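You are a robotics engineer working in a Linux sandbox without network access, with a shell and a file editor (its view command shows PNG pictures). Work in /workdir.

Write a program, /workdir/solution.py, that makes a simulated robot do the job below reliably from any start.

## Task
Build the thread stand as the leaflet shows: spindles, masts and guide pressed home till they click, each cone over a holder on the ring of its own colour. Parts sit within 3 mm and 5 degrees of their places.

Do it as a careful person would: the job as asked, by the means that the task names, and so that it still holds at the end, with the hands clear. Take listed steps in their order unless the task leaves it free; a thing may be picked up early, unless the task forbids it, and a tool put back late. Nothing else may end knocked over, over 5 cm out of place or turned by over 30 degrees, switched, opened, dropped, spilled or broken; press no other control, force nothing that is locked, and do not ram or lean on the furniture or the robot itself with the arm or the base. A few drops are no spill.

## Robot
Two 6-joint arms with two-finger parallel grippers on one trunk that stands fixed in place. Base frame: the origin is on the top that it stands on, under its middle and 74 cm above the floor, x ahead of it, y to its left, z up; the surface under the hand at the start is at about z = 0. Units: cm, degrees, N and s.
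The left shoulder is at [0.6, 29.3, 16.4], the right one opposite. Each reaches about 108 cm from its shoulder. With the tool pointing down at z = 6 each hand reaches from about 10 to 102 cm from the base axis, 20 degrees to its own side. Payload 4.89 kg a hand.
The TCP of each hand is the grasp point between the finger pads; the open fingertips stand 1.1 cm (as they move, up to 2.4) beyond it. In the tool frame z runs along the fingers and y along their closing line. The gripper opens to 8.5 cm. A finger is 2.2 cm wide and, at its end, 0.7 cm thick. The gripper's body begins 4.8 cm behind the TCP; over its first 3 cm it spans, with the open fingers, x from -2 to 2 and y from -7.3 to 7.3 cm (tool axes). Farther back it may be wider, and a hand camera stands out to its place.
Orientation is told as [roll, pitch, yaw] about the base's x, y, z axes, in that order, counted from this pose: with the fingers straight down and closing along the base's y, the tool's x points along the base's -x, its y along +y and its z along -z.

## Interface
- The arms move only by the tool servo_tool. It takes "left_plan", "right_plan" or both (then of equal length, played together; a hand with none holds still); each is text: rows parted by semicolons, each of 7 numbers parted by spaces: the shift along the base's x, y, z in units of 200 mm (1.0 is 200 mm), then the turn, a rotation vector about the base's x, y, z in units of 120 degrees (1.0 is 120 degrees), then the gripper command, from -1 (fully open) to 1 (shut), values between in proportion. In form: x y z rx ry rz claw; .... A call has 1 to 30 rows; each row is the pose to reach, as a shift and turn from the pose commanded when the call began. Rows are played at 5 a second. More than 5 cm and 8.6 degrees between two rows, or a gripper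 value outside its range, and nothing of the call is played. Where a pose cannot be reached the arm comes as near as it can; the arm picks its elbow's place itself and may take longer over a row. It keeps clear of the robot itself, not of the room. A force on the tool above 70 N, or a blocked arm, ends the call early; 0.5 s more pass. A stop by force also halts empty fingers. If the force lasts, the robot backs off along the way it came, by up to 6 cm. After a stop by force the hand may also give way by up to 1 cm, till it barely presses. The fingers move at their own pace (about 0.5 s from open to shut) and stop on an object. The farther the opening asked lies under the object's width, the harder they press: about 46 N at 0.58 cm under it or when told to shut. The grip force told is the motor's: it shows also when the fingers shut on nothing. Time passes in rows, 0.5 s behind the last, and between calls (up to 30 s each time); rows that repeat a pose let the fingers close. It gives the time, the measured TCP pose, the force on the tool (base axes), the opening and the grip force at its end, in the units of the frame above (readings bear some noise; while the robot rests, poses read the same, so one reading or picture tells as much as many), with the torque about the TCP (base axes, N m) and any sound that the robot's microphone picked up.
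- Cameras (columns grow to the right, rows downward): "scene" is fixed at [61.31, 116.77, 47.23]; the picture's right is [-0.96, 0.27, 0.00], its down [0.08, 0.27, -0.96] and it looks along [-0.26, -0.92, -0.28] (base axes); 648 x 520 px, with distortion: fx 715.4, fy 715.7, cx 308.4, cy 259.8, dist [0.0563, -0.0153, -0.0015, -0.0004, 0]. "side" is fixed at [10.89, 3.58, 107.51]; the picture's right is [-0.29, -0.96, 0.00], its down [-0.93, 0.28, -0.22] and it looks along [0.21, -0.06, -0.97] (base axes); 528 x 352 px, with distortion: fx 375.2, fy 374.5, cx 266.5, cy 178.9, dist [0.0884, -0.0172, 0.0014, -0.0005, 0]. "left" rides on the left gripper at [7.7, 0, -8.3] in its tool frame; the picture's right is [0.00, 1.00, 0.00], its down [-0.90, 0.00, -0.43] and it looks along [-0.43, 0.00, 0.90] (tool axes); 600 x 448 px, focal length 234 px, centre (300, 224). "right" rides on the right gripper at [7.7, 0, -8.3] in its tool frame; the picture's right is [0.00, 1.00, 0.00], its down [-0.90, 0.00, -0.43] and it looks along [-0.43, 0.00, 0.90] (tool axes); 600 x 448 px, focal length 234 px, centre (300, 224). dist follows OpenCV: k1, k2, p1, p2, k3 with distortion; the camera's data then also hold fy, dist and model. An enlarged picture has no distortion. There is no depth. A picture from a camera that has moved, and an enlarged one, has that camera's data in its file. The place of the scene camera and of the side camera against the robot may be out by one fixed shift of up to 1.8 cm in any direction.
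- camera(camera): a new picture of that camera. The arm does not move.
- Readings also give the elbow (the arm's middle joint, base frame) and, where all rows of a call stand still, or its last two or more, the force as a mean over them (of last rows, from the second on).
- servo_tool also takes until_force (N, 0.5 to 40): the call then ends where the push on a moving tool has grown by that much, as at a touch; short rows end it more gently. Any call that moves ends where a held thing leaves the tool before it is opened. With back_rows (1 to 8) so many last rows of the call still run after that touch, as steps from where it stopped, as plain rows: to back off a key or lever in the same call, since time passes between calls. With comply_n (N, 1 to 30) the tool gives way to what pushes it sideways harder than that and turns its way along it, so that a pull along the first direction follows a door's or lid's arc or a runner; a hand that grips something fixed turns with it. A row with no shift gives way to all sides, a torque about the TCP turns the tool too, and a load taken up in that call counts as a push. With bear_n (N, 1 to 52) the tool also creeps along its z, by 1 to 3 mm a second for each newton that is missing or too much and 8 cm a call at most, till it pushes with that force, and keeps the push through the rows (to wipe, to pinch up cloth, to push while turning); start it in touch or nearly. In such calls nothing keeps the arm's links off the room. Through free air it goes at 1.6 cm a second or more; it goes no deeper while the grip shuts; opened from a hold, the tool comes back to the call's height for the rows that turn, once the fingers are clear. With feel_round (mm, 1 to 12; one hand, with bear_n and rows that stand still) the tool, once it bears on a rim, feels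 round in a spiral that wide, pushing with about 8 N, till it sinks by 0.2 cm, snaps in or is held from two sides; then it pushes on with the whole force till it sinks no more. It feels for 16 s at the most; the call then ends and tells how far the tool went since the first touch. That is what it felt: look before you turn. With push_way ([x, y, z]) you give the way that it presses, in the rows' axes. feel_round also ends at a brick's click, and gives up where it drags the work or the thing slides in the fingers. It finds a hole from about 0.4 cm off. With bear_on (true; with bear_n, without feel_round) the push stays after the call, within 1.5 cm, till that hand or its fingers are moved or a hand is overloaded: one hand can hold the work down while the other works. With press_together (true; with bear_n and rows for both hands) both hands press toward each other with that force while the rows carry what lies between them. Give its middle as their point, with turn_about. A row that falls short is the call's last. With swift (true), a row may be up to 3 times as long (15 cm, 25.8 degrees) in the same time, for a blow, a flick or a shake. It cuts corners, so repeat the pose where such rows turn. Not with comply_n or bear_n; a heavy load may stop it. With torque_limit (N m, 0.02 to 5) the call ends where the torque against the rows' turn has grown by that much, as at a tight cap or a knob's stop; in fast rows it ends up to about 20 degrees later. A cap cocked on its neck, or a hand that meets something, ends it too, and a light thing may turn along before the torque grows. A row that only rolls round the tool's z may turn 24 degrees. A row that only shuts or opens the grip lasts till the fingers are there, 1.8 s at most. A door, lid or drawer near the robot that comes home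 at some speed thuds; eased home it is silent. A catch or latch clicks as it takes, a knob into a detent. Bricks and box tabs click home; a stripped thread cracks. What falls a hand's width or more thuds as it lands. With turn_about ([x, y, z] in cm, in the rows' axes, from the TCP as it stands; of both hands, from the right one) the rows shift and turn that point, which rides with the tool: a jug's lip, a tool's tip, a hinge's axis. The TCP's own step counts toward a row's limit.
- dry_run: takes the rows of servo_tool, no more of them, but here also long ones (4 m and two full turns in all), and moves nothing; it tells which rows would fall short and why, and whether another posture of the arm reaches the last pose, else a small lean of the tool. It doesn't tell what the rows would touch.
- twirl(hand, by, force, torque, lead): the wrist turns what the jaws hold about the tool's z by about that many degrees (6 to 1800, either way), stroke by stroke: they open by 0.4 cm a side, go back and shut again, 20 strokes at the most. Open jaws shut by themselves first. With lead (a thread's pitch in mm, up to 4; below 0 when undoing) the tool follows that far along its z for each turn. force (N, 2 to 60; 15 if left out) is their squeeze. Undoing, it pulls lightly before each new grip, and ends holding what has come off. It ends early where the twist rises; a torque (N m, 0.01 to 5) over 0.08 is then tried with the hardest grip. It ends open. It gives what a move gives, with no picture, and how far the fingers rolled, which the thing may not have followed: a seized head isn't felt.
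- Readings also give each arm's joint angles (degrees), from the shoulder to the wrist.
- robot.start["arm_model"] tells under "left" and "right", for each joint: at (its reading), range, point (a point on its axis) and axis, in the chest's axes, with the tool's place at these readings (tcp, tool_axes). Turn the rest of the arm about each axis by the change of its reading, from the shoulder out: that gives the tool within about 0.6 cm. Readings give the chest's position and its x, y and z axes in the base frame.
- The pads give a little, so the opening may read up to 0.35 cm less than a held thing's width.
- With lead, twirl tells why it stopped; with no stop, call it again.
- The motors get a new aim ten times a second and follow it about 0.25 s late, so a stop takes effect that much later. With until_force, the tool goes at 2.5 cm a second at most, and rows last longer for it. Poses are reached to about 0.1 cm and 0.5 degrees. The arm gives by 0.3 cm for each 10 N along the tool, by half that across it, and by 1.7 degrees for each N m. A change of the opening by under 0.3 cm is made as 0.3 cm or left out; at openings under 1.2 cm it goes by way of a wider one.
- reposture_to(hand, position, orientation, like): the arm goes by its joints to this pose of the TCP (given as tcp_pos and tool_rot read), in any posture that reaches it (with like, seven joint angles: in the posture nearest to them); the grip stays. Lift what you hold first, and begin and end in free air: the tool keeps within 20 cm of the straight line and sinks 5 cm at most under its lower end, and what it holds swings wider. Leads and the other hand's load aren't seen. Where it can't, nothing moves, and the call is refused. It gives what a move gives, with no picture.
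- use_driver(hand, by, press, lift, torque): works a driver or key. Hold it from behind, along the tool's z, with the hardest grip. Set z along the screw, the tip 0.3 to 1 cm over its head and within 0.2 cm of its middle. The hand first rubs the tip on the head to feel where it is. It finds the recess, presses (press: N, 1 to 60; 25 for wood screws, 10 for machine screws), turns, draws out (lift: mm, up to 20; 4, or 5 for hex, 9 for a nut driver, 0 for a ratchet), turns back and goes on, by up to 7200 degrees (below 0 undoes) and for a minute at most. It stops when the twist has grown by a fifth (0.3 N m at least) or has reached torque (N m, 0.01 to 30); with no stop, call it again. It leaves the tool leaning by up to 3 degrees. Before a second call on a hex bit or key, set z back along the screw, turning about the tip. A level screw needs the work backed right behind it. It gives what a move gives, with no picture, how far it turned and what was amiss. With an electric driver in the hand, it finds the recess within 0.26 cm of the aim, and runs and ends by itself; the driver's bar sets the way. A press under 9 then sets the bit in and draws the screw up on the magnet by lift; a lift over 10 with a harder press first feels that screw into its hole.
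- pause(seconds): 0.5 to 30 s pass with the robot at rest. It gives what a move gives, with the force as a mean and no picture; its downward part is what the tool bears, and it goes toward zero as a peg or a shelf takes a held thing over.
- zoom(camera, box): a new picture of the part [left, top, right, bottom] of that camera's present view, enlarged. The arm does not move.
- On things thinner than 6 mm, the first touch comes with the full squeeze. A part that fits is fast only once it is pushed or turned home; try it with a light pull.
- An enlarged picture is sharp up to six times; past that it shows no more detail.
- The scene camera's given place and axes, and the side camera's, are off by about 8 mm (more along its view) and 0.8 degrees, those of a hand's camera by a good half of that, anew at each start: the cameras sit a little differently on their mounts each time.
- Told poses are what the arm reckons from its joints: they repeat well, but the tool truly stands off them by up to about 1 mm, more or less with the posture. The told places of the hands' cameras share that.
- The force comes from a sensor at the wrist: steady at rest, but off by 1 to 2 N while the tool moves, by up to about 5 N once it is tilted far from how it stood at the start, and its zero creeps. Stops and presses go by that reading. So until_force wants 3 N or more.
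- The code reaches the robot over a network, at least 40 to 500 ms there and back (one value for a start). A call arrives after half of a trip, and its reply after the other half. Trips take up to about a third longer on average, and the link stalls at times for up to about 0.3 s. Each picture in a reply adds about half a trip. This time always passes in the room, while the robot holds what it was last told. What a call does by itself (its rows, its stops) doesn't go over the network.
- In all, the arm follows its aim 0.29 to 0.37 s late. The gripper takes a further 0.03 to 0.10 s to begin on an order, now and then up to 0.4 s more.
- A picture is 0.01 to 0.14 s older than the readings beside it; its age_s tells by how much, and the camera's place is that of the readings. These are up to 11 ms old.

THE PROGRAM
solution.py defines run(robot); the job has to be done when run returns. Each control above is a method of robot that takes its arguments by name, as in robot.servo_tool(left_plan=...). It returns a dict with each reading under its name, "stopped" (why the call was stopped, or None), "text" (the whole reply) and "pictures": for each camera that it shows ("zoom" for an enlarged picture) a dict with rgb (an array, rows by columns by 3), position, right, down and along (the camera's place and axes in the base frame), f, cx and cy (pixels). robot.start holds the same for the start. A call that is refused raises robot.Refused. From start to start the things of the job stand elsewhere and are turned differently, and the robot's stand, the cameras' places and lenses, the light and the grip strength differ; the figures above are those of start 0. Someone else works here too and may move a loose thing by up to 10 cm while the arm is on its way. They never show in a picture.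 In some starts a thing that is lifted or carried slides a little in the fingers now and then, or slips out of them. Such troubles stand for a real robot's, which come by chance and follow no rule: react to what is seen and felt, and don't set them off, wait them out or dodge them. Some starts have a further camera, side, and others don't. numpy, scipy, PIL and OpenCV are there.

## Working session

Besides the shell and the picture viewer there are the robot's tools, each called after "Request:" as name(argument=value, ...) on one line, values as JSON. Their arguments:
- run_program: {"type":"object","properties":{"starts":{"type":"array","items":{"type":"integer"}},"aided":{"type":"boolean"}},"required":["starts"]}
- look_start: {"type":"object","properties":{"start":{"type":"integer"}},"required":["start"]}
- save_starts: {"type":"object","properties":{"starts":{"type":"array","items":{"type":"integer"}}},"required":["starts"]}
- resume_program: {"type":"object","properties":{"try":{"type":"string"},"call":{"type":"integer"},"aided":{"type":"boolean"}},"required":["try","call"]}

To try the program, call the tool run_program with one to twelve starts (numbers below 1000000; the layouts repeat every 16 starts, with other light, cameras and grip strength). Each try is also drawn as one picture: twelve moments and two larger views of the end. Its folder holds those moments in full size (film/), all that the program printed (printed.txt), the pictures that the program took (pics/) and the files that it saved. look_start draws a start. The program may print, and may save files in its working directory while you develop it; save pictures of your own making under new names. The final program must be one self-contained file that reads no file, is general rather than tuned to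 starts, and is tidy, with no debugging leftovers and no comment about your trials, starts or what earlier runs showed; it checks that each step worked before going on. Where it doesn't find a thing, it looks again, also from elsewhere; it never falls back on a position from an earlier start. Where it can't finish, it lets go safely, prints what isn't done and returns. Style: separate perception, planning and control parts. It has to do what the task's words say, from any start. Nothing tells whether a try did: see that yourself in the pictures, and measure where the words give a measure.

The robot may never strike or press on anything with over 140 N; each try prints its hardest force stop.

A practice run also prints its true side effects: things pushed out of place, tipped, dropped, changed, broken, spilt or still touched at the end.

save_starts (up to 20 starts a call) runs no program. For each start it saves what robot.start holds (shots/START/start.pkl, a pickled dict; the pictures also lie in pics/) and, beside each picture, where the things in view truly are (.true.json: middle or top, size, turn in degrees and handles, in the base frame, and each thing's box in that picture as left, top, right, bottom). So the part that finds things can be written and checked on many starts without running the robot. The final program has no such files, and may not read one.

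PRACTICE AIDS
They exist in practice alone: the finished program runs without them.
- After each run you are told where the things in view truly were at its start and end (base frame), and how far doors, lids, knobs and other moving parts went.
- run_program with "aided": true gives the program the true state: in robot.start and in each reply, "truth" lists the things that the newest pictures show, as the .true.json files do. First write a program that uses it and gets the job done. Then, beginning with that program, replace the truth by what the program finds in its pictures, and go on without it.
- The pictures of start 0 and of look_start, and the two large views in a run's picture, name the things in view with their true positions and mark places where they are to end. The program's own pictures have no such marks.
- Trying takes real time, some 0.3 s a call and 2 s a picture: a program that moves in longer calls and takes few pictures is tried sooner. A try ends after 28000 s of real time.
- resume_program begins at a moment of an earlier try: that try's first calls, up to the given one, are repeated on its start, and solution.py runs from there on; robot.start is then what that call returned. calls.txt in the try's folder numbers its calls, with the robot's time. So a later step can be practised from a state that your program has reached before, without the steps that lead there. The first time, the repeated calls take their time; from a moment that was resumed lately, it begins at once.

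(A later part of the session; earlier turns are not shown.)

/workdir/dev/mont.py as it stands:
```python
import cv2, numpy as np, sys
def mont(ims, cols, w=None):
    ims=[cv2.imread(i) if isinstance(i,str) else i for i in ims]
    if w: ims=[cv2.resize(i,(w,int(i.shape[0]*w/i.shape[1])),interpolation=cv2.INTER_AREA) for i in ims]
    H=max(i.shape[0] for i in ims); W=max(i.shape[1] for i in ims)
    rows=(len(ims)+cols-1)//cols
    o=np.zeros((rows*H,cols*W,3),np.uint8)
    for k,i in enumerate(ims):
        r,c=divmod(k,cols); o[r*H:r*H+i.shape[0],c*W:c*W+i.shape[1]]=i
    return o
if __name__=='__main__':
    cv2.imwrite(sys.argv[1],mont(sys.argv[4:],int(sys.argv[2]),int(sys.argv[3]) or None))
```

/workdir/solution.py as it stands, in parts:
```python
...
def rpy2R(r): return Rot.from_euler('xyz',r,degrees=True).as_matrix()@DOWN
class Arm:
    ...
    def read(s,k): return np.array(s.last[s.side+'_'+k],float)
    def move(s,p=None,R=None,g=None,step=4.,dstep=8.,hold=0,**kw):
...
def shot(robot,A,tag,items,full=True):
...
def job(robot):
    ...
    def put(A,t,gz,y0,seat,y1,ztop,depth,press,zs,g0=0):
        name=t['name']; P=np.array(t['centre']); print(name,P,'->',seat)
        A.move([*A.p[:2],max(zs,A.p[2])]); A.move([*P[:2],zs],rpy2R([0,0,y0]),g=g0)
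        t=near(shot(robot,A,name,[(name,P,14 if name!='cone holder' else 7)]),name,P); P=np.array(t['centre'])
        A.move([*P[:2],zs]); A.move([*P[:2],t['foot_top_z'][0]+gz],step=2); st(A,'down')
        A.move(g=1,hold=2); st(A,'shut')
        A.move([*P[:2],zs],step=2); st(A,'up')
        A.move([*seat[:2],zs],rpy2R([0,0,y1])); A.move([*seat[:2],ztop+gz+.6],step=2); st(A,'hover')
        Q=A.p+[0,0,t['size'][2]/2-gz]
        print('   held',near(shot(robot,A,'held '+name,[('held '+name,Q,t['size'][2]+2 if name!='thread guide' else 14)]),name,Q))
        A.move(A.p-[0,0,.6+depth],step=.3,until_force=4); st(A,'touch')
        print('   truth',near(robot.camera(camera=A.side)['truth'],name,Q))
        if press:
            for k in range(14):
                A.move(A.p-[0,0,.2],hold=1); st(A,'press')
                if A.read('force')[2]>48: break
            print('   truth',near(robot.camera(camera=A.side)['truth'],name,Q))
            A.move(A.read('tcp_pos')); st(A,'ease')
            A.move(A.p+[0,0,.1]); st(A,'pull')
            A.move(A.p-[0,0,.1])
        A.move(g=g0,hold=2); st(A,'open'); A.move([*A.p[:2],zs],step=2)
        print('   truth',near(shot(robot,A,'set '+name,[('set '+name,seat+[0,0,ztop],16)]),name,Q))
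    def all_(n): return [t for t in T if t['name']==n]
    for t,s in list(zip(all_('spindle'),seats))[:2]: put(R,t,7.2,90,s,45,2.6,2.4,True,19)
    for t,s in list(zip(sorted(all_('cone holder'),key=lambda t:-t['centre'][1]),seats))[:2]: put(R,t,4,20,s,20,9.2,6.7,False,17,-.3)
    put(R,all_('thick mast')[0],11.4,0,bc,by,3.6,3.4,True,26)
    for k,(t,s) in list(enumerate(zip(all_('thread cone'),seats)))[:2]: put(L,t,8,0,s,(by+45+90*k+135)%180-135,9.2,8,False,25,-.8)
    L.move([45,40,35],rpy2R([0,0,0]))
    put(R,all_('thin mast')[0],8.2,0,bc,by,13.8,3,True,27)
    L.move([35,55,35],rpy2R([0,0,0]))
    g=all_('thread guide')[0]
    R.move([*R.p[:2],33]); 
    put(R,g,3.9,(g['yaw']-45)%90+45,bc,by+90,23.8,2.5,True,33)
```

```bash
cd /workdir; cat runs/004*/printed.txt | sed "s/'name': //; s/'size[^]]*], //; s/, 'box.*//; s/  */ /g" | cut -c1-260
```

```text
spindle [ 33.7 -21. 4.9] -> [43.61549739 6.68304049 0. ]
 down cmd [ 33.7 -21. 8. ] at [ 33.66 -21.06 7.96] F [-0.3 0.3 0.6] op 4.28 0.0 {}
 shut cmd [ 33.7 -21. 8. ] at [ 33.66 -21.06 8. ] F [-0.5 0.3 0.9] op 0.79 56.5 {}
 up cmd [ 33.7 -21. 19. ] at [ 33.67 -21.07 18.99] F [-0.4 0.3 -1. ] op 0.79 55.8 {}
 hover cmd [43.62 6.68 10.4 ] at [43.63 6.7 10.39] F [0.3 0.1 0.7] op 0.79 57.0 {}
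 held {'spindle', 'centre': [43.7, 6.7, 7.3], 'yaw': 45.0, 'tilt': 0, 'foot_top_z': [3.2, 11.4]}
STOP stopped in row 5 (right hand): the force on the tool changed by as much as was asked; the commanded pose now lies on the row's line, as far along as the tool got
 touch cmd [43.62 6.71 9.62] at [43.62 6.71 9.62] F [ 0.1 0.2 -0.4] op 0.79 56.8 {'stopped in row 5 (right hand)': "the force on the tool changed by as much as was asked; the commanded pose now lies on the row's line, as far along as the tool got"}
 truth {'spindle', 'centre': [43.6, 6.7, 6.5], 'yaw': 44.0, 'tilt': 1, 'foot_top_z': [2.4, 10.6]}
 press cmd [43.62 6.71 9.42] at [43.63 6.67 9.52] F [-0.4 0.9 1.7] op 0.79 56.8 {}
 press cmd [43.62 6.71 9.22] at [43.61 6.69 9.22] F [-0.8 0.5 0. ] op 0.79 56.6 {}
 press cmd [43.62 6.71 9.02] at [43.61 6.71 8.98] F [-0.6 0.2 0.5] op 0.79 56.7 {}
 press cmd [43.62 6.71 8.82] at [43.6 6.69 8.89] F [-0.4 0.5 0.4] op 0.79 56.8 {}
 press cmd [43.62 6.71 8.62] at [43.59 6.69 8.72] F [-0.5 1.5 3.3] op 0.79 56.3 {}
 press cmd [43.62 6.71 8.42] at [43.6 6.71 8.7 ] F [-1.2 0.2 7.9] op 0.79 57.1 {}
 press cmd [43.62 6.71 8.22] at [43.55 6.67 8.61] F [-5.2 -2.3 8.5] op 0.79 56.6 {'heard': 'snap'}
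 press cmd [43.62 6.71 8.02] at [43.54 6.67 8.61] F [-5.5 -2.2 13.5] op 0.79 57.0 {}
 press cmd [43.62 6.71 7.82] at [43.55 6.67 8.61] F [-6.4 -3.2 18.3] op 0.79 56.6 {}
 press cmd [43.62 6.71 7.62] at [43.55 6.68 8.61] F [-7.4 -4.1 22.9] op 0.79 57.0 {}
 press cmd [43.62 6.71 7.42] at [43.56 6.68 8.6 ] F [-8.4 -5.2 27.1] op 0.79 56.6 {}
 press cmd [43.62 6.71 7.22] at [43.59 6.7 8.42] F [-6.5 -2.2 28.5] op 0.79 57.2 {}
 press cmd [43.62 6.71 7.02] at [43.61 6.74 8.21] F [-6.2 -1.2 28.7] op 0.79 56.9 {}
 press cmd [43.62 6.71 6.82] at [43.65 6.76 8.07] F [-6.8 -1.5 29.2] op 0.79 56.7 {}
 truth {'spindle', 'centre': [43.6, 6.7, 5.5], 'yaw': 44.0, 'tilt': 0, 'foot_top_z': [1.4, 9.6]}
 ease cmd [43.65 6.76 8.07] at [43.63 6.75 8.07] F [-1.1 3.6 1.6] op 0.79 56.9 {}
 pull cmd [43.65 6.76 8.17] at [43.63 6.76 8.07] F [-0.2 1.2 -1.3] op 0.79 56.9 {}
 open cmd [43.65 6.76 8.07] at [43.66 6.72 8.07] F [-0.3 0.3 0.6] op 4.2 0.0 {}
 truth {'spindle', 'centre': [43.6, 6.7, 5.5], 'yaw': 44.0, 'tilt': 0, 'foot_top_z': [1.4, 9.6]}
spindle [ 33.7 -27.6 4.9] -> [34.01695951 6.51549739 0. ]
 down cmd [ 33.7 -27.6 8. ] at [ 33.64 -27.63 8.05] F [ 0.3 -0.1 0.6] op 4.2 0.2 {}
 shut cmd [ 33.7 -27.6 8. ] at [ 33.64 -27.63 8.07] F [-0.1 0.2 0.8] op 0.79 57.1 {}
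 up cmd [ 33.7 -27.6 19. ] at [ 33.61 -27.62 19.03] F [ 0.1 0.2 -0.2] op 0.79 56.2 {}
 hover cmd [34.02 6.52 10.4 ] at [34.08 6.45 10.44] F [ 0.4 -0.1 1. ] op 0.79 56.8 {}
 held {'spindle', 'centre': [34.1, 6.5, 7.3], 'yaw': 45.0, 'tilt': 0, 'foot_top_z': [3.2, 11.4]}
STOP stopped in row 4 (right hand): the force on the tool changed by as much as was asked; the commanded pose now lies on the row's line, as far along as the tool got
 touch cmd [34.01 6.45 9.68] at [34.01 6.45 9.68] F [0.2 0.3 0.3] op 0.79 56.2 {'stopped in row 4 (right hand)': "the force on the tool changed by as much as was asked; the commanded pose now lies on the row's line, as far along as the tool got"}
 truth {'spindle', 'centre': [34.1, 6.5, 6.5], 'yaw': 45.0, 'tilt': 0, 'foot_top_z': [2.4, 10.6]}
 press cmd [34.01 6.45 9.48] at [33.96 6.48 9.58] F [-0.6 0.4 2. ] op 0.79 56.6 {}
 press cmd [34.01 6.45 9.28] at [34. 6.49 9.36] F [-2.8 -0.3 1. ] op 0.79 56.6 {}
 press cmd [34.01 6.45 9.08] at [33.98 6.51 9.15] F [-1.1 0.1 0.8] op 0.79 56.9 {}
 press cmd [34.01 6.45 8.88] at [33.95 6.49 8.92] F [-0.2 0.1 0.5] op 0.79 57.0 {}
 press cmd [34.01 6.45 8.68] at [33.97 6.52 8.75] F [-0.1 0.1 2.2] op 0.79 56.5 {}
 press cmd [34.01 6.45 8.48] at [33.97 6.53 8.74] F [-0.5 -0.7 5.8] op 0.79 57.3 {}
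 press cmd [34.01 6.45 8.28] at [33.96 6.48 8.64] F [-3.9 -2.2 9.2] op 0.79 56.6 {'heard': 'snap'}
 press cmd [34.01 6.45 8.08] at [33.96 6.48 8.64] F [-5.1 -3.3 14.4] op 0.79 57.0 {}
 press cmd [34.01 6.45 7.88] at [33.96 6.48 8.64] F [-6. -4.5 19.1] op 0.79 56.6 {}
 press cmd [34.01 6.45 7.68] at [33.97 6.49 8.64] F [-6.9 -5.4 24.3] op 0.79 56.4 {}
 press cmd [34.01 6.45 7.48] at [33.98 6.5 8.6 ] F [-7.2 -6. 27.1] op 0.79 56.0 {}
 press cmd [34.01 6.45 7.28] at [33.99 6.53 8.43] F [-6.3 -3.9 27.5] op 0.79 56.7 {}
 press cmd [34.01 6.45 7.08] at [34.01 6.57 8.3 ] F [-6.5 -3.7 28.7] op 0.79 56.2 {}
 press cmd [34.01 6.45 6.88] at [34.06 6.57 8.08] F [-5.9 -3.4 29.1] op 0.79 56.8 {}
 truth {'spindle', 'centre': [34.0, 6.5, 5.5], 'yaw': 44.0, 'tilt': 0, 'foot_top_z': [1.4, 9.6]}
 ease cmd [34.06 6.57 8.08] at [34.05 6.57 8.08] F [-1. -0.8 1. ] op 0.79 56.4 {}
 pull cmd [34.06 6.57 8.18] at [34.04 6.57 8.08] F [-0.4 -0.4 -1.8] op 0.79 56.8 {}
 open cmd [34.06 6.57 8.08] at [34.06 6.59 8.11] F [ 0.2 -0.5 0.9] op 4.2 0.1 {}
 truth {'spindle', 'centre': [34.0, 6.5, 5.5], 'yaw': 44.0, 'tilt': 0, 'foot_top_z': [1.4, 9.6]}
cone holder [ 30. -14.7 2.2] -> [43.61549739 6.68304049 0. ]
 down cmd [ 30. -14.7 3.9] at [ 30. -14.64 3.92] F [-0.1 -0.2 1. ] op 5.52 0.1 {}
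 shut cmd [ 30. -14.7 3.9] at [ 30.01 -14.66 4.01] F [-1.3 -0.4 4.2] op 3.31 57.1 {}
 up cmd [ 30. -14.7 17. ] at [ 29.96 -14.69 17.04] F [ 0.7 -0.4 -0.3] op 3.31 57.3 {}
 hover cmd [43.62 6.68 13.8 ] at [43.56 6.69 13.81] F [0.4 0.3 0.8] op 3.31 56.6 {}
 held {'cone holder', 'centre': [43.5, 6.8, 12.2], 'yaw': 161.0, 'tilt': 7, 'foot_top_z': [10.2, 14.3]}
STOP stopped in row 10 (right hand): the force on the tool changed by as much as was asked; the commanded pose now lies on the row's line, as far along as the tool got
 touch cmd [43.65 6.76 11.65] at [43.65 6.76 11.65] F [-0.3 0. 1.1] op 3.31 57.0 {'stopped in row 10 (right hand)': "the force on the tool changed by as much as was asked; the commanded pose now lies on the row's line, as far along as the tool got"}
 truth {'cone holder', 'centre': [43.6, 6.8, 10.1], 'yaw': 161.0, 'tilt': 7, 'foot_top_z': [8.0, 12.1]}
 open cmd [43.65 6.76 11.65] at [43.68 6.65 11.68] F [0.2 0.2 1.2] op 5.56 0.0 {}
 truth {'cone holder', 'centre': [43.5, 6.7, 4.4], 'yaw': 176.0, 'tilt': 0, 'foot_top_z': [2.6, 6.2]}
cone holder [ 23.7 -17.2 2.6] -> [34.01695951 6.51549739 0. ]
 down cmd [ 23.7 -17.2 4.8] at [ 23.7 -17.28 4.8 ] F [ 0.5 -0.1 0.9] op 5.56 0.0 {}
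 shut cmd [ 23.7 -17.2 4.8] at [ 23.68 -17.29 4.83] F [0.5 0. 0.9] op 3.12 56.1 {}
 up cmd [ 23.7 -17.2 17. ] at [ 23.66 -17.3 17.01] F [ 0.4 -0.2 0.2] op 3.12 56.1 {}
 hover cmd [34.02 6.52 13.8 ] at [34.03 6.47 13.85] F [0.3 0. 1. ] op 3.12 57.0 {}
 held {'cone holder', 'centre': [34.1, 6.5, 11.6], 'yaw': -173.0, 'tilt': 0, 'foot_top_z': [9.8, 13.4]}
STOP stopped in row 4 (right hand): the force on the tool changed by as much as was asked; the commanded pose now lies on the row's line, as far along as the tool got
 touch cmd [33.98 6.46 13.36] at [33.98 6.46 13.36] F [-0.2 -0.2 -0.1] op 3.12 56.6 {'stopped in row 4 (right hand)': "the force on the tool changed by as much as was asked; the commanded pose now lies on the row's line, as far along as the tool got"}
 truth {'cone holder', 'centre': [34.0, 6.5, 11.1], 'yaw': -173.0, 'tilt': 0, 'foot_top_z': [9.3, 12.9]}
 open cmd [33.98 6.46 13.36] at [33.98 6.47 13.37] F [ 0.4 -0.3 0.4] op 5.56 0.0 {}
 truth {'cone holder', 'centre': [34.0, 6.5, 4.4], 'yaw': -169.0, 'tilt': 0, 'foot_top_z': [2.6, 6.2]}
thick mast [ 43.2 -25.4 7. ] -> [38.9 1.8 0. ]
 down cmd [ 43.2 -25.5 12.2] at [ 43.19 -25.53 12.22] F [0.5 0. 1.3] op 4.28 0.0 {}
 shut cmd [ 43.2 -25.5 12.2] at [ 43.18 -25.53 12.24] F [ 0. -0.1 1.5] op 2.16 56.4 {}
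 up cmd [ 43.2 -25.5 26. ] at [ 43.14 -25.51 26.03] F [ 0.3 -0.3 -0.3] op 2.16 56.6 {}
 hover cmd [38.9 1.8 15.6] at [38.93 1.82 15.62] F [0.1 0. 0.5] op 2.16 56.4 {}
 held {'thick mast', 'centre': [38.9, 1.8, 10.4], 'yaw': -89.0, 'tilt': 0, 'foot_top_z': [4.2, 16.6]}
STOP stopped in row 11 (right hand): the force on the tool changed by as much as was asked; the commanded pose now lies on the row's line, as far along as the tool got
 touch cmd [38.91 1.83 12.97] at [38.91 1.83 12.97] F [0. 0. 0.9] op 2.16 57.2 {'stopped in row 11 (right hand)': "the force on the tool changed by as much as was asked; the commanded pose now lies on the row's line, as far along as the tool got"}
 truth {'thick mast', 'centre': [38.9, 1.8, 7.7], 'yaw': -89.0, 'tilt': 0, 'foot_top_z': [1.5, 13.9]}
 press cmd [38.91 1.83 12.77] at [38.91 1.84 12.96] F [-0.7 -0.7 5.3] op 2.16 57.1 {}
 press cmd [38.91 1.83 12.57] at [38.92 1.85 12.96] F [-1.4 -1.2 10.3] op 2.16 57.3 {}
 press cmd [38.91 1.83 12.37] at [38.93 1.86 12.95] F [-1.9 -2.2 15.2] op 2.16 56.4 {}
 press cmd [38.91 1.83 12.17] at [38.95 1.83 12.94] F [-3. -1.4 19.8] op 2.16 56.8 {}
 press cmd [38.91 1.83 11.97] at [38.96 1.87 12.93] F [-3.7 -2.7 24.6] op 2.16 57.0 {}
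 press cmd [38.91 1.83 11.77] at [38.88 1.84 12.85] F [-6.6 -6.2 26.5] op 2.16 57.0 {'heard': 'snap'}
 press cmd [38.91 1.83 11.57] at [38.87 1.84 12.85] F [-6.6 -5.9 32.5] op 2.16 56.8 {}
 press cmd [38.91 1.83 11.37] at [38.87 1.84 12.85] F [-10.4 -7.5 37.7] op 2.16 57.2 {}
 press cmd [38.91 1.83 11.17] at [38.87 1.84 12.85] F [-11.1 -8.3 42.2] op 2.16 56.2 {}
 press cmd [38.91 1.83 10.97] at [38.87 1.84 12.83] F [-8.6 -7.6 43.8] op 2.16 56.4 {}
 press cmd [38.91 1.83 10.77] at [38.92 1.83 12.6 ] F [-8.6 -8. 45. ] op 2.16 56.5 {}
 press cmd [38.91 1.83 10.57] at [38.94 1.84 12.41] F [-8.3 -7.9 45.1] op 2.16 57.0 {}
 press cmd [38.91 1.83 10.37] at [39. 1.81 12.22] F [-6.2 -7.8 45.9] op 2.16 57.3 {}
 press cmd [38.91 1.83 10.17] at [39.03 1.81 12.02] F [-6.2 -7.2 45.7] op 2.16 56.6 {}
 truth {'thick mast', 'centre': [38.9, 1.8, 7.6], 'yaw': -89.0, 'tilt': 0, 'foot_top_z': [1.4, 13.8]}
 ease cmd [39.03 1.81 12.02] at [39.04 1.79 12.01] F [-0.2 2.8 1.1] op 2.16 57.2 {}
 pull cmd [39.03 1.81 12.12] at [39.05 1.8 12.01] F [ 0.4 0.1 -2. ] op 2.16 56.6 {}
 open cmd [39.03 1.81 12.02] at [39.06 1.81 12. ] F [ 0.7 -0.1 0.9] op 4.28 0.1 {}
 truth {'thick mast', 'centre': [38.9, 1.8, 7.6], 'yaw': -89.0, 'tilt': 0, 'foot_top_z': [1.4, 13.8]}
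thread cone [42.4 17.5 5.9] -> [43.61549739 6.68304049 0. ]
 down cmd [42.4 17.5 8.8] at [42.41 17.43 8.79] F [-0.4 0.1 -0.5] op 7.63 0.1 {}
 shut cmd [42.4 17.5 8.8] at [42.41 17.43 8.84] F [-0.6 -0.2 -0.4] op 4.37 56.3 {}
 up cmd [42.4 17.5 25. ] at [42.42 17.46 25.06] F [-0.2 -0.2 -2.1] op 4.37 56.8 {}
 hover cmd [43.62 6.68 17.8 ] at [43.5 8.66 17.95] F [4.6 0.6 1.3] op 4.37 57.2 {}
 held {'thread cone', 'centre': [43.4, 8.7, 15.0], 'yaw': 12.0, 'tilt': 1, 'foot_top_z': [9.8, 20.1]}
STOP stopped in row 3 (left hand): the force on the tool changed by as much as was asked (hand on the other arm); the commanded pose now lies on the row's line, as far along as the tool got
 touch cmd [43.47 8.6 17.61] at [43.47 8.6 17.61] F [ 2.4 0.6 -0.1] op 4.37 56.6 {'stopped in row 3 (left hand)': "the force on the tool changed by as much as was asked (hand on the other arm); the commanded pose now lies on the row's line, as far along as the
 truth {'thread cone', 'centre': [43.4, 8.6, 14.7], 'yaw': 12.0, 'tilt': 2, 'foot_top_z': [9.5, 19.9]}
 open cmd [43.47 8.6 17.61] at [43.45 8.66 17.6 ] F [ 3.1 -0.2 0.3] op 7.63 0.1 {}
 truth {'thread cone', 'centre': [47.8, 16.6, 3.1], 'yaw': -165.0, 'tilt': 95, 'foot_top_z': [-1.2, 7.3]}
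thread cone [32.5 36.1 5.9] -> [34.01695951 6.51549739 0. ]
 down cmd [32.5 36.1 8.8] at [32.44 36.17 8.83] F [-0.2 -0.1 -0.3] op 7.63 0.1 {}
 shut cmd [32.5 36.1 8.8] at [32.39 36.18 8.89] F [-0.3 -0.3 -0.2] op 4.37 56.5 {}
 up cmd [32.5 36.1 25. ] at [32.4 36.19 25.06] F [ 0.6 -0.1 -1.5] op 4.37 55.5 {}
 hover cmd [34.02 6.52 17.8 ] at [33.64 8.22 18.07] F [-8.8 -2.3 5. ] op 4.37 57.0 {}
 held {'thread cone', 'centre': [33.8, 8.2, 15.1], 'yaw': 132.0, 'tilt': 2, 'foot_top_z': [9.9, 20.3]}
 touch cmd [34.02 6.52 9.2 ] at [33.79 8.18 15.42] F [-2.5 -3.2 2.2] op 4.37 56.2 {'left hand out of reach, approached as far as the arm can': 'row 10 (row 10: the arm would meet the other arm; short by 0.5 cm and 0.0 degrees)'}
 truth {'thread cone', 'centre': [33.9, 8.1, 12.4], 'yaw': 133.0, 'tilt': 2, 'foot_top_z': [7.2, 17.6]}
 open cmd [34.02 6.52 9.2 ] at [33.75 8.14 15.37] F [-0.1 0.1 0. ] op 7.72 0.2 {}
STOP stopped in row 6 (left hand): the force on the tool passed its limit at 78 N (the readings are from after the stop) (hand on the other arm); the commanded pose is now the measured one
 truth {'thread cone', 'centre': [33.8, 6.5, 6.5], 'yaw': 129.0, 'tilt': 0, 'foot_top_z': [1.4, 11.6]}
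thin mast [ 43.1 -36.4 6.7] -> [38.9 1.8 0. ]
 down cmd [ 43.2 -36.5 9. ] at [ 43.7 -36.3 12.25] F [ 0.6 -0.4 1.2] op 4.28 0.1 {'stops so far': '1, the hardest at 78 N'}
 shut cmd [ 43.2 -36.5 9. ] at [ 43.7 -36.31 12.28] F [ 0.2 -1.2 1.2] op 1.63 56.1 {'stops so far': '1, the hardest at 78 N'}
 up cmd [ 43.2 -36.5 27. ] at [ 43.64 -36.31 30.25] F [-0.2 -0.2 0.2] op 1.6 56.7 {'stops so far': '1, the hardest at 78 N'}
 hover cmd [38.9 1.8 22.6] at [39.36 2.01 25.88] F [-0.2 -0.8 0.9] op 1.6 56.6 {'stops so far': '1, the hardest at 78 N'}
 held {'thin mast', 'centre': [38.8, 2.3, 20.3], 'yaw': -89.0, 'tilt': 2, 'foot_top_z': [14.4, 26.3]}
STOP stopped in row 4 (right hand): the force on the tool changed by as much as was asked; the commanded pose now lies on the row's line, as far along as the tool got
 touch cmd [39.36 1.99 25.23] at [39.36 1.99 25.23] F [-0.1 -0.5 1.9] op 1.6 56.8 {'stops so far': '1, the hardest at 78 N', 'stopped in row 4 (right hand)': "the force on the tool changed by as much as was asked; the commanded pose now lies on the row's line,
 truth {'thin mast', 'centre': [38.8, 2.3, 19.7], 'yaw': -89.0, 'tilt': 2, 'foot_top_z': [13.8, 25.6]}
 press cmd [39.36 1.99 25.03] at [39.37 1.99 25.23] F [-0.5 -0.9 6. ] op 1.6 56.5 {'stops so far': '1, the hardest at 78 N'}
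 press cmd [39.36 1.99 24.83] at [39.38 1.98 25.22] F [-1.2 -1.3 10.4] op 1.6 57.1 {'stops so far': '1, the hardest at 78 N'}
 press cmd [39.36 1.99 24.63] at [39.39 1.98 25.22] F [-1.5 -1.9 15.2] op 1.6 56.7 {'stops so far': '1, the hardest at 78 N'}
 press cmd [39.36 1.99 24.43] at [39.4 1.94 25.24] F [-1.7 -2.8 19.6] op 1.6 57.1 {'stops so far': '1, the hardest at 78 N'}
 press cmd [39.36 1.99 24.23] at [39.45 1.93 25.24] F [-1.6 -3.2 23.7] op 1.6 56.9 {'stops so far': '1, the hardest at 78 N'}
 press cmd [39.36 1.99 24.03] at [39.42 1.99 25.24] F [-1. -3.8 28.4] op 1.6 56.3 {'stops so far': '1, the hardest at 78 N'}
 press cmd [39.36 1.99 23.83] at [39.43 1.96 25.1 ] F [-0.8 -3.6 30. ] op 1.6 56.7 {'stops so far': '1, the hardest at 78 N'}
 press cmd [39.36 1.99 23.63] at [39.46 1.93 24.99] F [-0.8 -3.4 29.7] op 1.6 56.8 {'stops so far': '1, the hardest at 78 N'}
 press cmd [39.36 1.99 23.43] at [39.52 1.97 24.72] F [-0.7 -3.9 29.5] op 1.6 56.5 {'stops so far': '1, the hardest at 78 N'}
 press cmd [39.36 1.99 23.23] at [39.52 1.94 24.52] F [-0.8 -3.9 30. ] op 1.56 56.6 {'stops so far': '1, the hardest at 78 N'}
 press cmd [39.36 1.99 23.03] at [39.5 1.98 24.31] F [-0.5 -3.7 29.1] op 1.56 56.7 {'stops so far': '1, the hardest at 78 N'}
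 press cmd [39.36 1.99 22.83] at [39.52 1.97 24.1 ] F [-0.8 -4. 29.8] op 1.56 56.7 {'stops so far': '1, the hardest at 78 N'}
 press cmd [39.36 1.99 22.63] at [39.55 1.96 23.95] F [-0.6 -3.7 29.8] op 1.56 57.1 {'stops so far': '1, the hardest at 78 N'}
 press cmd [39.36 1.99 22.43] at [39.48 1.97 23.7 ] F [-1.1 -3.4 30. ] op 1.56 56.9 {'stops so far': '1, the hardest at 78 N'}
 truth {'thin mast', 'centre': [38.8, 2.2, 19.7], 'yaw': -89.0, 'tilt': 4, 'foot_top_z': [13.8, 25.6]}
 ease cmd [39.48 1.97 23.7 ] at [39.49 1.94 23.7 ] F [ 0.4 -0.7 2.3] op 1.56 56.8 {'stops so far': '1, the hardest at 78 N'}
 pull cmd [39.48 1.97 23.8 ] at [39.47 1.94 23.79] F [-0.5 -0.4 0.9] op 1.56 56.8 {'stops so far': '1, the hardest at 78 N'}
 open cmd [39.48 1.97 23.7 ] at [39.47 1.93 23.69] F [-0.3 -0.7 0.9] op 4.28 0.0 {'stops so far': '1, the hardest at 78 N'}
 truth {'thin mast', 'centre': [38.8, 1.3, 19.6], 'yaw': -89.0, 'tilt': 10, 'foot_top_z': [13.6, 25.5]}
thread guide [20. 31.6 2.4] -> [38.9 1.8 0. ]
 down cmd [20. 31.6 4.7] at [22.58 27.68 33.01] F [ 0.3 -0.5 0.6] op 4.28 0.0 {'right hand out of reach, approached as far as the arm can': 'row 1 (row 1: the arm would meet the other arm; short by 1.9 cm and 0.0 degrees)', 'stops so far': '1, the hardest at 7
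 shut cmd [20. 31.6 4.7] at [22.58 27.68 33. ] F [ 0.4 -0.5 1. ] op 0.0 43.7 {'stops so far': '1, the hardest at 78 N'}
 up cmd [20. 31.6 33. ] at [22.59 27.56 47.96] F [ 0.3 -0.4 0.5] op 0.0 43.8 {'right hand out of reach, approached as far as the arm can': 'row 9 (row 9: joint 3 at its end (1 is at the shoulder); short by 2.0 cm and 0.0 degrees)', 'stops so far': '1, the hard
 hover cmd [38.9 1.8 28.3] at [41.46 -2.21 43.31] F [ 0.3 -0.4 0.9] op 0.0 43.8 {'stops so far': '1, the hardest at 78 N'}
 held {'thread guide', 'centre': [20.0, 31.6, 2.4], 'yaw': -135.0, 'tilt': 0, 'foot_top_z': [0.8, 3.9]}
 touch cmd [38.9 1.8 25.2] at [41.45 -2.22 40.18] F [-0.1 -0.7 1.1] op 0.0 43.7 {'stops so far': '1, the hardest at 78 N'}
 truth {'thread guide', 'centre': [20.0, 31.6, 2.4], 'yaw': -135.0, 'tilt': 0, 'foot_top_z': [0.8, 3.9]}
 press cmd [38.9 1.8 25. ] at [41.45 -2.23 39.99] F [ 0.4 -0.7 0.8] op 0.0 43.3 {'stops so far': '1, the hardest at 78 N'}
 press cmd [38.9 1.8 24.8] at [41.47 -2.23 39.78] F [ 0.3 -0.7 0.8] op 0.0 44.0 {'stops so far': '1, the hardest at 78 N'}
 press cmd [38.9 1.8 24.6] at [41.46 -2.24 39.57] F [ 0.1 -0.7 1.5] op 0.0 43.7 {'stops so far': '1, the hardest at 78 N'}
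 press cmd [38.9 1.8 24.4] at [41.48 -2.26 39.35] F [ 0.1 -0.2 1.6] op 0.0 44.0 {'stops so far': '1, the hardest at 78 N'}
 press cmd [38.9 1.8 24.2] at [41.46 -2.24 39.17] F [ 0.3 -0.3 1.3] op 0.0 43.6 {'stops so far': '1, the hardest at 78 N'}
 press cmd [38.9 1.8 24. ] at [41.46 -2.25 38.92] F [ 0.5 -0.1 1.1] op 0.0 43.6 {'stops so far': '1, the hardest at 78 N'}
 press cmd [38.9 1.8 23.8] at [41.46 -2.24 38.8 ] F [ 0.4 -0.3 1.2] op 0.0 43.5 {'stops so far': '1, the hardest at 78 N'}
 press cmd [38.9 1.8 23.6] at [41.48 -2.25 38.57] F [ 0.3 -0.3 0.9] op 0.0 44.2 {'stops so far': '1, the hardest at 78 N'}
 press cmd [38.9 1.8 23.4] at [41.45 -2.25 38.37] F [ 0.2 -0.3 1.3] op 0.0 43.8 {'stops so far': '1, the hardest at 78 N'}
 press cmd [38.9 1.8 23.2] at [41.47 -2.22 38.19] F [ 0.2 -0.5 1.5] op 0.0 44.1 {'stops so far': '1, the hardest at 78 N'}
 press cmd [38.9 1.8 23. ] at [41.48 -2.23 37.98] F [ 0. -0.4 1.5] op 0.0 43.9 {'stops so far': '1, the hardest at 78 N'}
 press cmd [38.9 1.8 22.8] at [41.47 -2.25 37.75] F [ 0.3 -0.3 1.3] op 0.0 43.5 {'stops so far': '1, the hardest at 78 N'}
 press cmd [38.9 1.8 22.6] at [41.47 -2.23 37.62] F [ 0.7 -0.2 1.7] op 0.0 44.0 {'stops so far': '1, the hardest at 78 N'}
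 press cmd [38.9 1.8 22.4] at [41.48 -2.24 37.4 ] F [-0.1 -0.4 1.5] op 0.0 43.7 {'stops so far': '1, the hardest at 78 N'}
 truth {'thread guide', 'centre': [20.0, 31.6, 2.4], 'yaw': -135.0, 'tilt': 0, 'foot_top_z': [0.8, 3.9]}
 ease cmd [41.48 -2.24 37.4 ] at [44.02 -6.3 52.45] F [-0.1 -0.6 0.6] op 0.0 43.6 {'stops so far': '1, the hardest at 78 N'}
 pull cmd [41.48 -2.24 37.5 ] at [44.04 -6.31 52.52] F [ 0.3 -0.3 0.5] op 0.0 43.8 {'stops so far': '1, the hardest at 78 N'}
 open cmd [41.48 -2.24 37.4 ] at [44.02 -6.31 52.4 ] F [ 0.2 -0.7 0.6] op 4.24 0.1 {'stops so far': '1, the hardest at 78 N'}
 truth {'thread guide', 'centre': [20.0, 31.6, 2.4], 'yaw': -135.0, 'tilt': 0, 'foot_top_z': [0.8, 3.9]}
```

```bash
cd /workdir/dev; python3 - <<'E'
import cv2,sys,pickle,glob
from mont import mont
L=pickle.load(open('../runs/004_start12/log.pkl','rb'))
print([(i,l['tag']) for i,l in enumerate(L) if 'held' in l['tag']])
ims=[l['pic']['rgb'][:,:,::-1] for l in L if l['tag'].startswith('held') and not l['tag'].endswith('full')]
cv2.imwrite('b.png',mont([ims[i] for i in (0,1,2,4,5,7)],3))
E
```

```text
[(2, 'held spindle_full'), (3, 'held spindle'), (8, 'held spindle_full'), (9, 'held spindle'), (14, 'held cone holder_full'), (15, 'held cone holder'), (20, 'held cone holder_full'), (21, 'held cone holder'), (26, 'held thick mast_full'), (27, 'held thick mast'), (32, 'held thread cone_full'), (33, 'held thread cone'), (38, 'held thread cone_full'), (39, 'held thread cone'), (44, 'held thin mast_full'), (45, 'held thin mast'), (50, 'held thread guide_full'), (51, 'held thread guide')]
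```

View /workdir/dev/b.png

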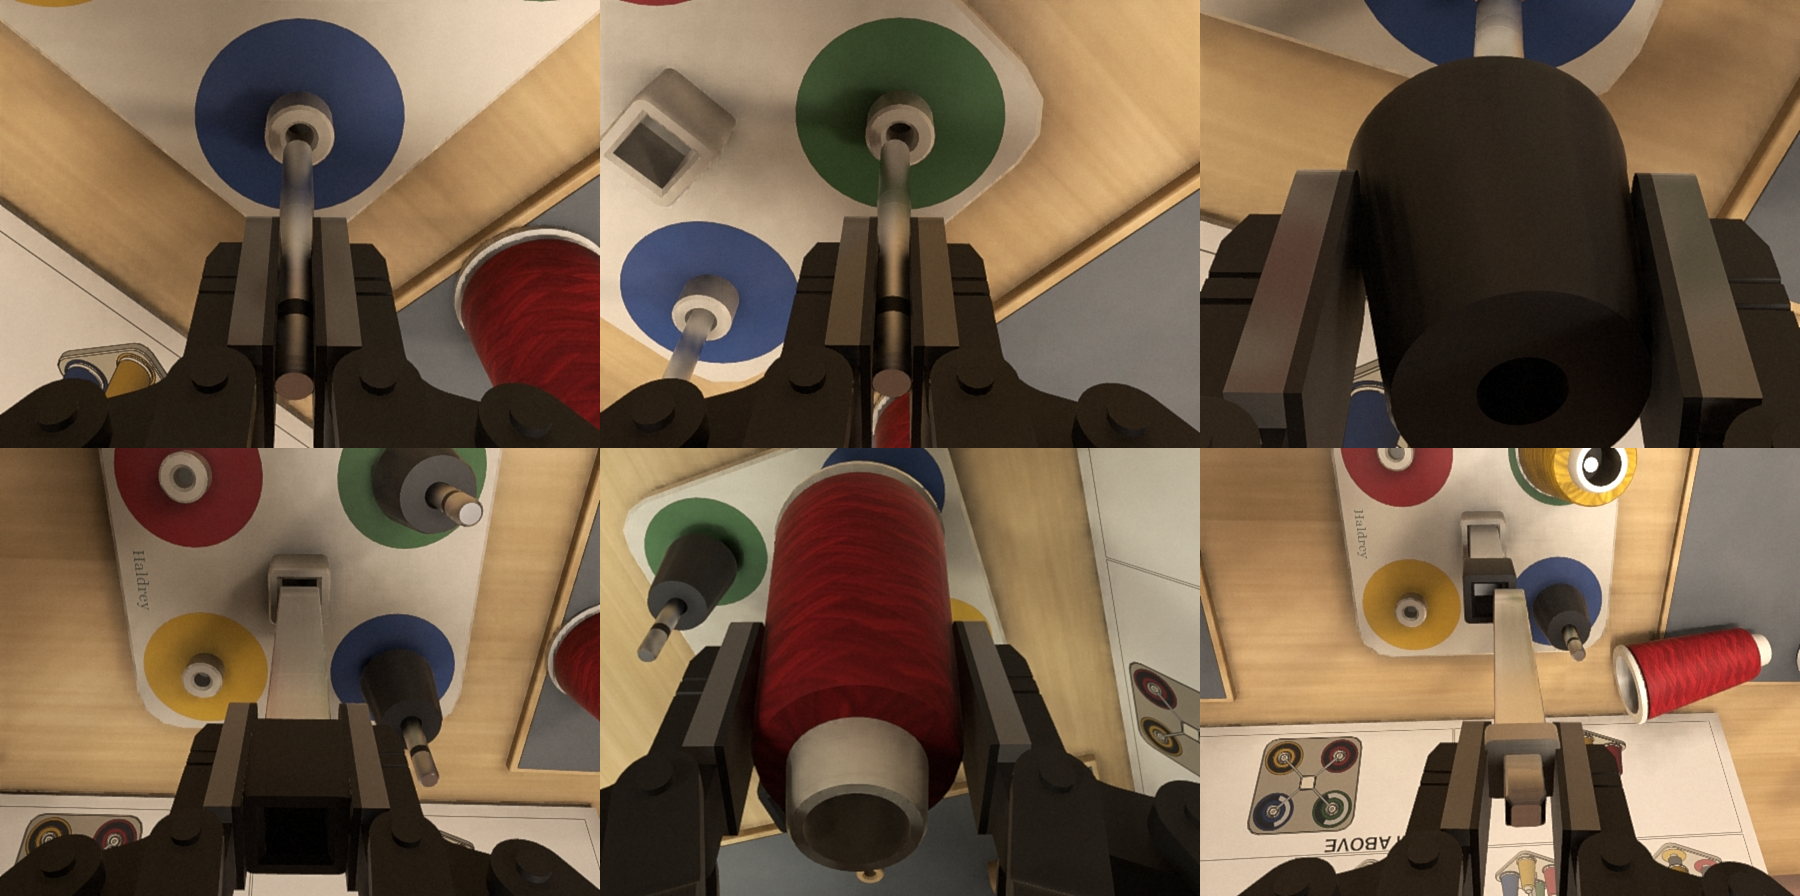

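```bash
cd /workdir; python3 - <<'E'
s=open('solution.py').read()
i=s.index("    def all_(n)")
s=s[:i]+'''    def all_(n): return [t for t in T if t['name']==n]
    g=all_('thread guide')[0]; G=np.array(g['centre'])
    for z,yaw,back,pitch in ((15,0,0,0),(15,-70,3,0),(14,-120,10,-35)):
        d=np.array([np.cos(np.radians(yaw)),np.sin(np.radians(yaw)),0])
        L.move(np.r_[G[:2],z]-back*d,rpy2R([0,pitch,yaw])); shot(robot,L,'guide',[('guide',G,16),('hub',G,5)])
    L.move([35,15,30],rpy2R([0,-60,-90])); R.move([35,-20,24],rpy2R([0,0,0]))
    for yaw,gg in ((0,-1),(90,-1),(90,0),(90,.8)):
        R.move(R=rpy2R([0,0,yaw]),g=gg,hold=2); L.last=R.last; shot(robot,L,'hand',[('hand',[35,-20,32],30)])
    L.move([35,20,40],rpy2R([0,-30,-130])); R.move([40,-40,35],rpy2R([0,0,0]),g=-1); shot(robot,L,'room',[])
    L.move([25,10,36],rpy2R([0,15,0])); shot(robot,L,'room',[])
    L.move([45,20,36],rpy2R([0,-20,-30])); shot(robot,L,'room',[])
    shot(robot,R,'room',[])
    L.move([36,44,38],rpy2R([0,0,0]))
    put(R,all_('thick mast')[0],11.4,0,bc,by,3.6,3.4,True,26)
    put(R,all_('thin mast')[0],8.2,0,bc,by,13.8,3,True,27)
    R.move([40,-40,35],rpy2R([0,0,0]))
    put(L,g,3.9,g['yaw'],bc,by,23.6,2.5,True,31)
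'''
s=s.replace("if A.read('force')[2]>48: break","if A.read('force')[2]>48 or 'heard' in A.last: break").replace("range(14)","range(20)")
open('solution.py','w').write(s)
E
```

```text
(no output)
```

Request:
run_program(starts=[14], aided=true)

```text
start 14: the program ran to its end; ended at 151 s after 127 calls; force stops 0; side effects: none; picture: runs/005_start14/film.png
truly, at the start (base frame, cm): thread stand base middle [35.5, -2.3, 1.8], turned 13.0 degrees; cone holder middle [14.0, -12.4, 1.8], turned 87.0 degrees; thread cone middle [39.8, 11.8, 5.6], turned 101.0 degrees; cone holder middle [17.6, -25.2, 1.8], turned 177.0 degrees; thread cone middle [46.7, 42.1, 5.9], turned 72.0 degrees; cone holder middle [20.6, -31.6, 2.6], turned 147.0 degrees; thread cone middle [41.8, 32.5, 5.9], turned -13.0 degrees; cone holder middle [16.4, -18.5, 1.8], turned -165.0 degrees; thread cone middle [53.3, 30.2, 5.6], turned -9.0 degrees; spindle middle [34.5, -19.6, 4.9], turned 90.0 degrees; spindle middle [34.5, -26.2, 4.9], turned 90.0 degrees; spindle middle [34.5, -32.8, 4.9], turned 90.0 degrees; spindle middle [34.5, -39.4, 4.9], turned 90.0 degrees; thick mast middle [44.0, -24.0, 7.0], turned -90.0 degrees; thin mast middle [44.0, -35.0, 6.7], turned -90.0 degrees; thread guide middle [28.3, 30.0, 2.4], turned -5.0 degrees
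truly, at the end (base frame, cm): thread stand base middle [35.5, -2.3, 1.8], turned 13.0 degrees; cone holder middle [14.0, -12.4, 1.8], turned 87.0 degrees; thread cone middle [39.8, 11.8, 5.6], turned 101.0 degrees; cone holder middle [17.6, -25.2, 1.8], turned 177.0 degrees; thread cone middle [46.7, 42.1, 5.9], turned 72.0 degrees; cone holder middle [20.6, -31.6, 2.6], turned 147.0 degrees; thread cone middle [41.8, 32.5, 5.9], turned -13.0 degrees; cone holder middle [16.4, -18.5, 1.8], turned -165.0 degrees; thread cone middle [53.3, 30.2, 5.6], turned -9.0 degrees; spindle middle [34.5, -19.6, 4.9], turned 90.0 degrees; spindle middle [34.5, -26.2, 4.9], turned 90.0 degrees; spindle middle [34.5, -32.8, 4.9], turned 90.0 degrees; spindle middle [34.5, -39.4, 4.9], turned 90.0 degrees; thick mast middle [35.5, -2.3, 7.6], turned -77.0 degrees; thin mast middle [35.5, -2.3, 17.3], turned -77.0 degrees; thread guide middle [35.5, -2.3, 23.4], turned 13.0 degrees
8.3 30.  31. ] at [28.27 29.95 30.95] F [ 0.5 -0.7 -0.5] op 2.4 58.7 {}
   hover cmd [35.5 -2.3 28.1] at [35.57 -2.36 28.09] F [ 0.5 -0.5  0.2] op 2.4 58.9 {}
   held {'name': 'thread guide', 'centre': [35.6, -2.4, 25.7], 'size': [10.8, 10.8, 3.1], 'yaw': 13.0, 'tilt': 0, 'foot_top_z': [24.1, 27.3]}
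STOP stopped in row 7 (left hand): the force on the tool changed by as much as was asked; the commanded pose now lies on the row's line, as far along as the tool got
   touch cmd [35.54 -2.35 26.89] at [35.54 -2.35 26.89] F [ 0.5 -0.2  0.4] op 2.4 58.7 {'stopped in row 7 (left hand)': "the force on the tool changed by as much as was asked; the commanded pose now lies on the row's line, as far along as the tool got"}
   truth {'name': 'thread guide', 'centre': [35.6, -2.4, 24.5], 'size': [10.8, 10.8, 3.1], 'yaw': 13.0, 'tilt': 0, 'foot_top_z': [23.0, 26.1]}
   press cmd [35.54 -2.35 26.69] at [35.53 -2.35 26.86] F [0.2 0.1 2.4] op 2.4 58.7 {}
   press cmd [35.54 -2.35 26.49] at [35.49 -2.33 26.42] F [ 0.4 -0.2  0.2] op 2.4 59.3 {}
   press cmd [35.54 -2.35 26.29] at [35.49 -2.33 26.25] F [ 0.6 -0.7 -0.3] op 2.4 58.1 {}
   press cmd [35.54 -2.35 26.09] at [35.46 -2.33 26.03] F [ 0.7 -0.4 -0.3] op 2.4 58.8 {}
   press cmd [35.54 -2.35 25.89] at [35.46 -2.3  25.84] F [ 0.7  0.2 -0.5] op 2.4 58.6 {}
   press cmd [35.54 -2.35 25.69] at [35.47 -2.31 25.83] F [0.4 0.3 3.8] op 2.4 58.4 {}
   press cmd [35.54 -2.35 25.49] at [35.48 -2.32 25.82] F [-0.1  0.7  8.6] op 2.4 59.0 {}
   press cmd [35.54 -2.35 25.29] at [35.48 -2.33 25.82] F [-0.3  1.  11.2] op 2.4 58.6 {}
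   press cmd [35.54 -2.35 25.09] at [35.49 -2.33 25.82] F [-1.2  1.5 15.4] op 2.4 58.7 {}
   press cmd [35.54 -2.35 24.89] at [35.49 -2.34 25.81] F [-1.8  2.4 20.2] op 2.4 59.2 {}
   press cmd [35.54 -2.35 24.69] at [35.5  -2.34 25.81] F [-2.5  3.2 24.6] op 2.4 58.9 {}
   press cmd [35.54 -2.35 24.49] at [35.5  -2.35 25.79] F [-3.   3.5 28.7] op 2.4 58.6 {'heard': 'snap'}
   truth {'name': 'thread guide', 'centre': [35.5, -2.3, 23.4], 'size': [10.8, 10.8, 3.1], 'yaw': 13.0, 'tilt': 0, 'foot_top_z': [21.8, 24.9]}
   ease cmd [35.5  -2.35 25.79] at [35.47 -2.31 25.72] F [0.1 0.4 0.1] op 2.4 58.6 {}
   pull cmd [35.5  -2.35 25.89] at [35.46 -2.3  25.72] F [ 0.7  0.1 -3.3] op 2.4 58.6 {}
   open cmd [35.5  -2.35 25.79] at [35.45 -2.31 25.78] F [0.7 0.2 0. ] op 4.24 0.1 {}
   truth {'name': 'thread guide', 'centre': [35.5, -2.3, 23.4], 'size': [10.8, 10.8, 3.1], 'yaw': 13.0, 'tilt': 0, 'foot_top_z': [21.8, 24.9]}
```

```bash
cd /workdir; cat runs/005*/printed.txt | sed "s/'name': //; s/'size[^]]*], //; s/, 'box.*//; s/  */ /g" | cut -c1-140 | grep -E "truth|heard|held|->|shut"; cd dev; python3 - <<'E'
import cv2,sys,pickle,glob
from mont import mont
L=pickle.load(open('../runs/005_start14/log.pkl','rb'))
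print([(i,l['tag']) for i,l in enumerate(L)])
ims=[l['pic']['rgb'][::-1,::-1,::-1] for l in L if l['tag'] in ('hand','room_full','held thread guide','held thin mast')]+[L[i]['pic']['rgb'][::-1,::-1,::-1] for i in (7,8)]
cv2.imwrite('b.png',mont(ims,3))
E
```

```text
thick mast [ 44. -24. 7.] -> [35.5 -2.3 0. ]
 shut cmd [ 44. -24. 12.2] at [ 43.95 -23.99 12.26] F [0.6 0.4 1. ] op 2.16 59.5 {}
 held {'thick mast', 'centre': [35.6, -2.3, 10.3], 'yaw': -77.0, 'tilt': 0, 'foot_top_z': [4.1, 16.5]}
 truth {'thick mast', 'centre': [35.5, -2.3, 7.7], 'yaw': -77.0, 'tilt': 0, 'foot_top_z': [1.5, 13.9]}
 press cmd [35.5 -2.26 11.97] at [35.45 -2.28 12.84] F [-7. -4.1 24.3] op 2.16 59.1 {'heard': 'snap'}
 truth {'thick mast', 'centre': [35.5, -2.3, 7.6], 'yaw': -77.0, 'tilt': 0, 'foot_top_z': [1.4, 13.8]}
 truth {'thick mast', 'centre': [35.5, -2.3, 7.6], 'yaw': -77.0, 'tilt': 0, 'foot_top_z': [1.4, 13.8]}
thin mast [ 44. -35. 6.7] -> [35.5 -2.3 0. ]
 shut cmd [ 44. -35. 9.] at [ 43.99 -35.08 8.95] F [0.4 0.7 0. ] op 1.36 58.0 {}
 held {'thin mast', 'centre': [35.5, -2.3, 20.3], 'yaw': -77.0, 'tilt': 0, 'foot_top_z': [14.4, 26.2]}
 truth {'thin mast', 'centre': [35.5, -2.3, 17.4], 'yaw': -77.0, 'tilt': 0, 'foot_top_z': [11.5, 23.3]}
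 press cmd [35.5 -2.29 18.46] at [35.5 -2.28 19.53] F [-4. -0.2 27.3] op 1.36 58.1 {'heard': 'snap'}
 truth {'thin mast', 'centre': [35.5, -2.3, 17.3], 'yaw': -77.0, 'tilt': 0, 'foot_top_z': [11.4, 23.2]}
 truth {'thin mast', 'centre': [35.5, -2.3, 17.3], 'yaw': -77.0, 'tilt': 0, 'foot_top_z': [11.4, 23.2]}
thread guide [28.3 30. 2.4] -> [35.5 -2.3 0. ]
 shut cmd [28.3 30. 4.7] at [28.29 29.95 4.7 ] F [ 0.6 -0.8 0.3] op 2.4 58.3 {}
 held {'thread guide', 'centre': [35.6, -2.4, 25.7], 'yaw': 13.0, 'tilt': 0, 'foot_top_z': [24.1, 27.3]}
 truth {'thread guide', 'centre': [35.6, -2.4, 24.5], 'yaw': 13.0, 'tilt': 0, 'foot_top_z': [23.0, 26.1]}
 press cmd [35.54 -2.35 24.49] at [35.5 -2.35 25.79] F [-3. 3.5 28.7] op 2.4 58.6 {'heard': 'snap'}
 truth {'thread guide', 'centre': [35.5, -2.3, 23.4], 'yaw': 13.0, 'tilt': 0, 'foot_top_z': [21.8, 24.9]}
 truth {'thread guide', 'centre': [35.5, -2.3, 23.4], 'yaw': 13.0, 'tilt': 0, 'foot_top_z': [21.8, 24.9]}
[(0, 'guide_full'), (1, 'guide'), (2, 'hub'), (3, 'guide_full'), (4, 'guide'), (5, 'hub'), (6, 'guide_full'), (7, 'guide'), (8, 'hub'), (9, 'hand_full'), (10, 'hand'), (11, 'hand_full'), (12, 'hand'), (13, 'hand_full'), (14, 'hand'), (15, 'hand_full'), (16, 'hand'), (17, 'room_full'), (18, 'room_full'), (19, 'room_full'), (20, 'room_full'), (21, 'thick mast_full'), (22, 'thick mast'), (23, 'held thick mast_full'), (24, 'held thick mast'), (25, 'set thick mast_full'), (26, 'set thick mast'), (27, 'thin mast_full'), (28, 'thin mast'), (29, 'held thin mast_full'), (30, 'held thin mast'), (31, 'set thin mast_full'), (32, 'set thin mast'), (33, 'thread guide_full'), (34, 'thread guide'), (35, 'held thread guide_full'), (36, 'held thread guide'), (37, 'set thread guide_full'), (38, 'set thread guide')]
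```

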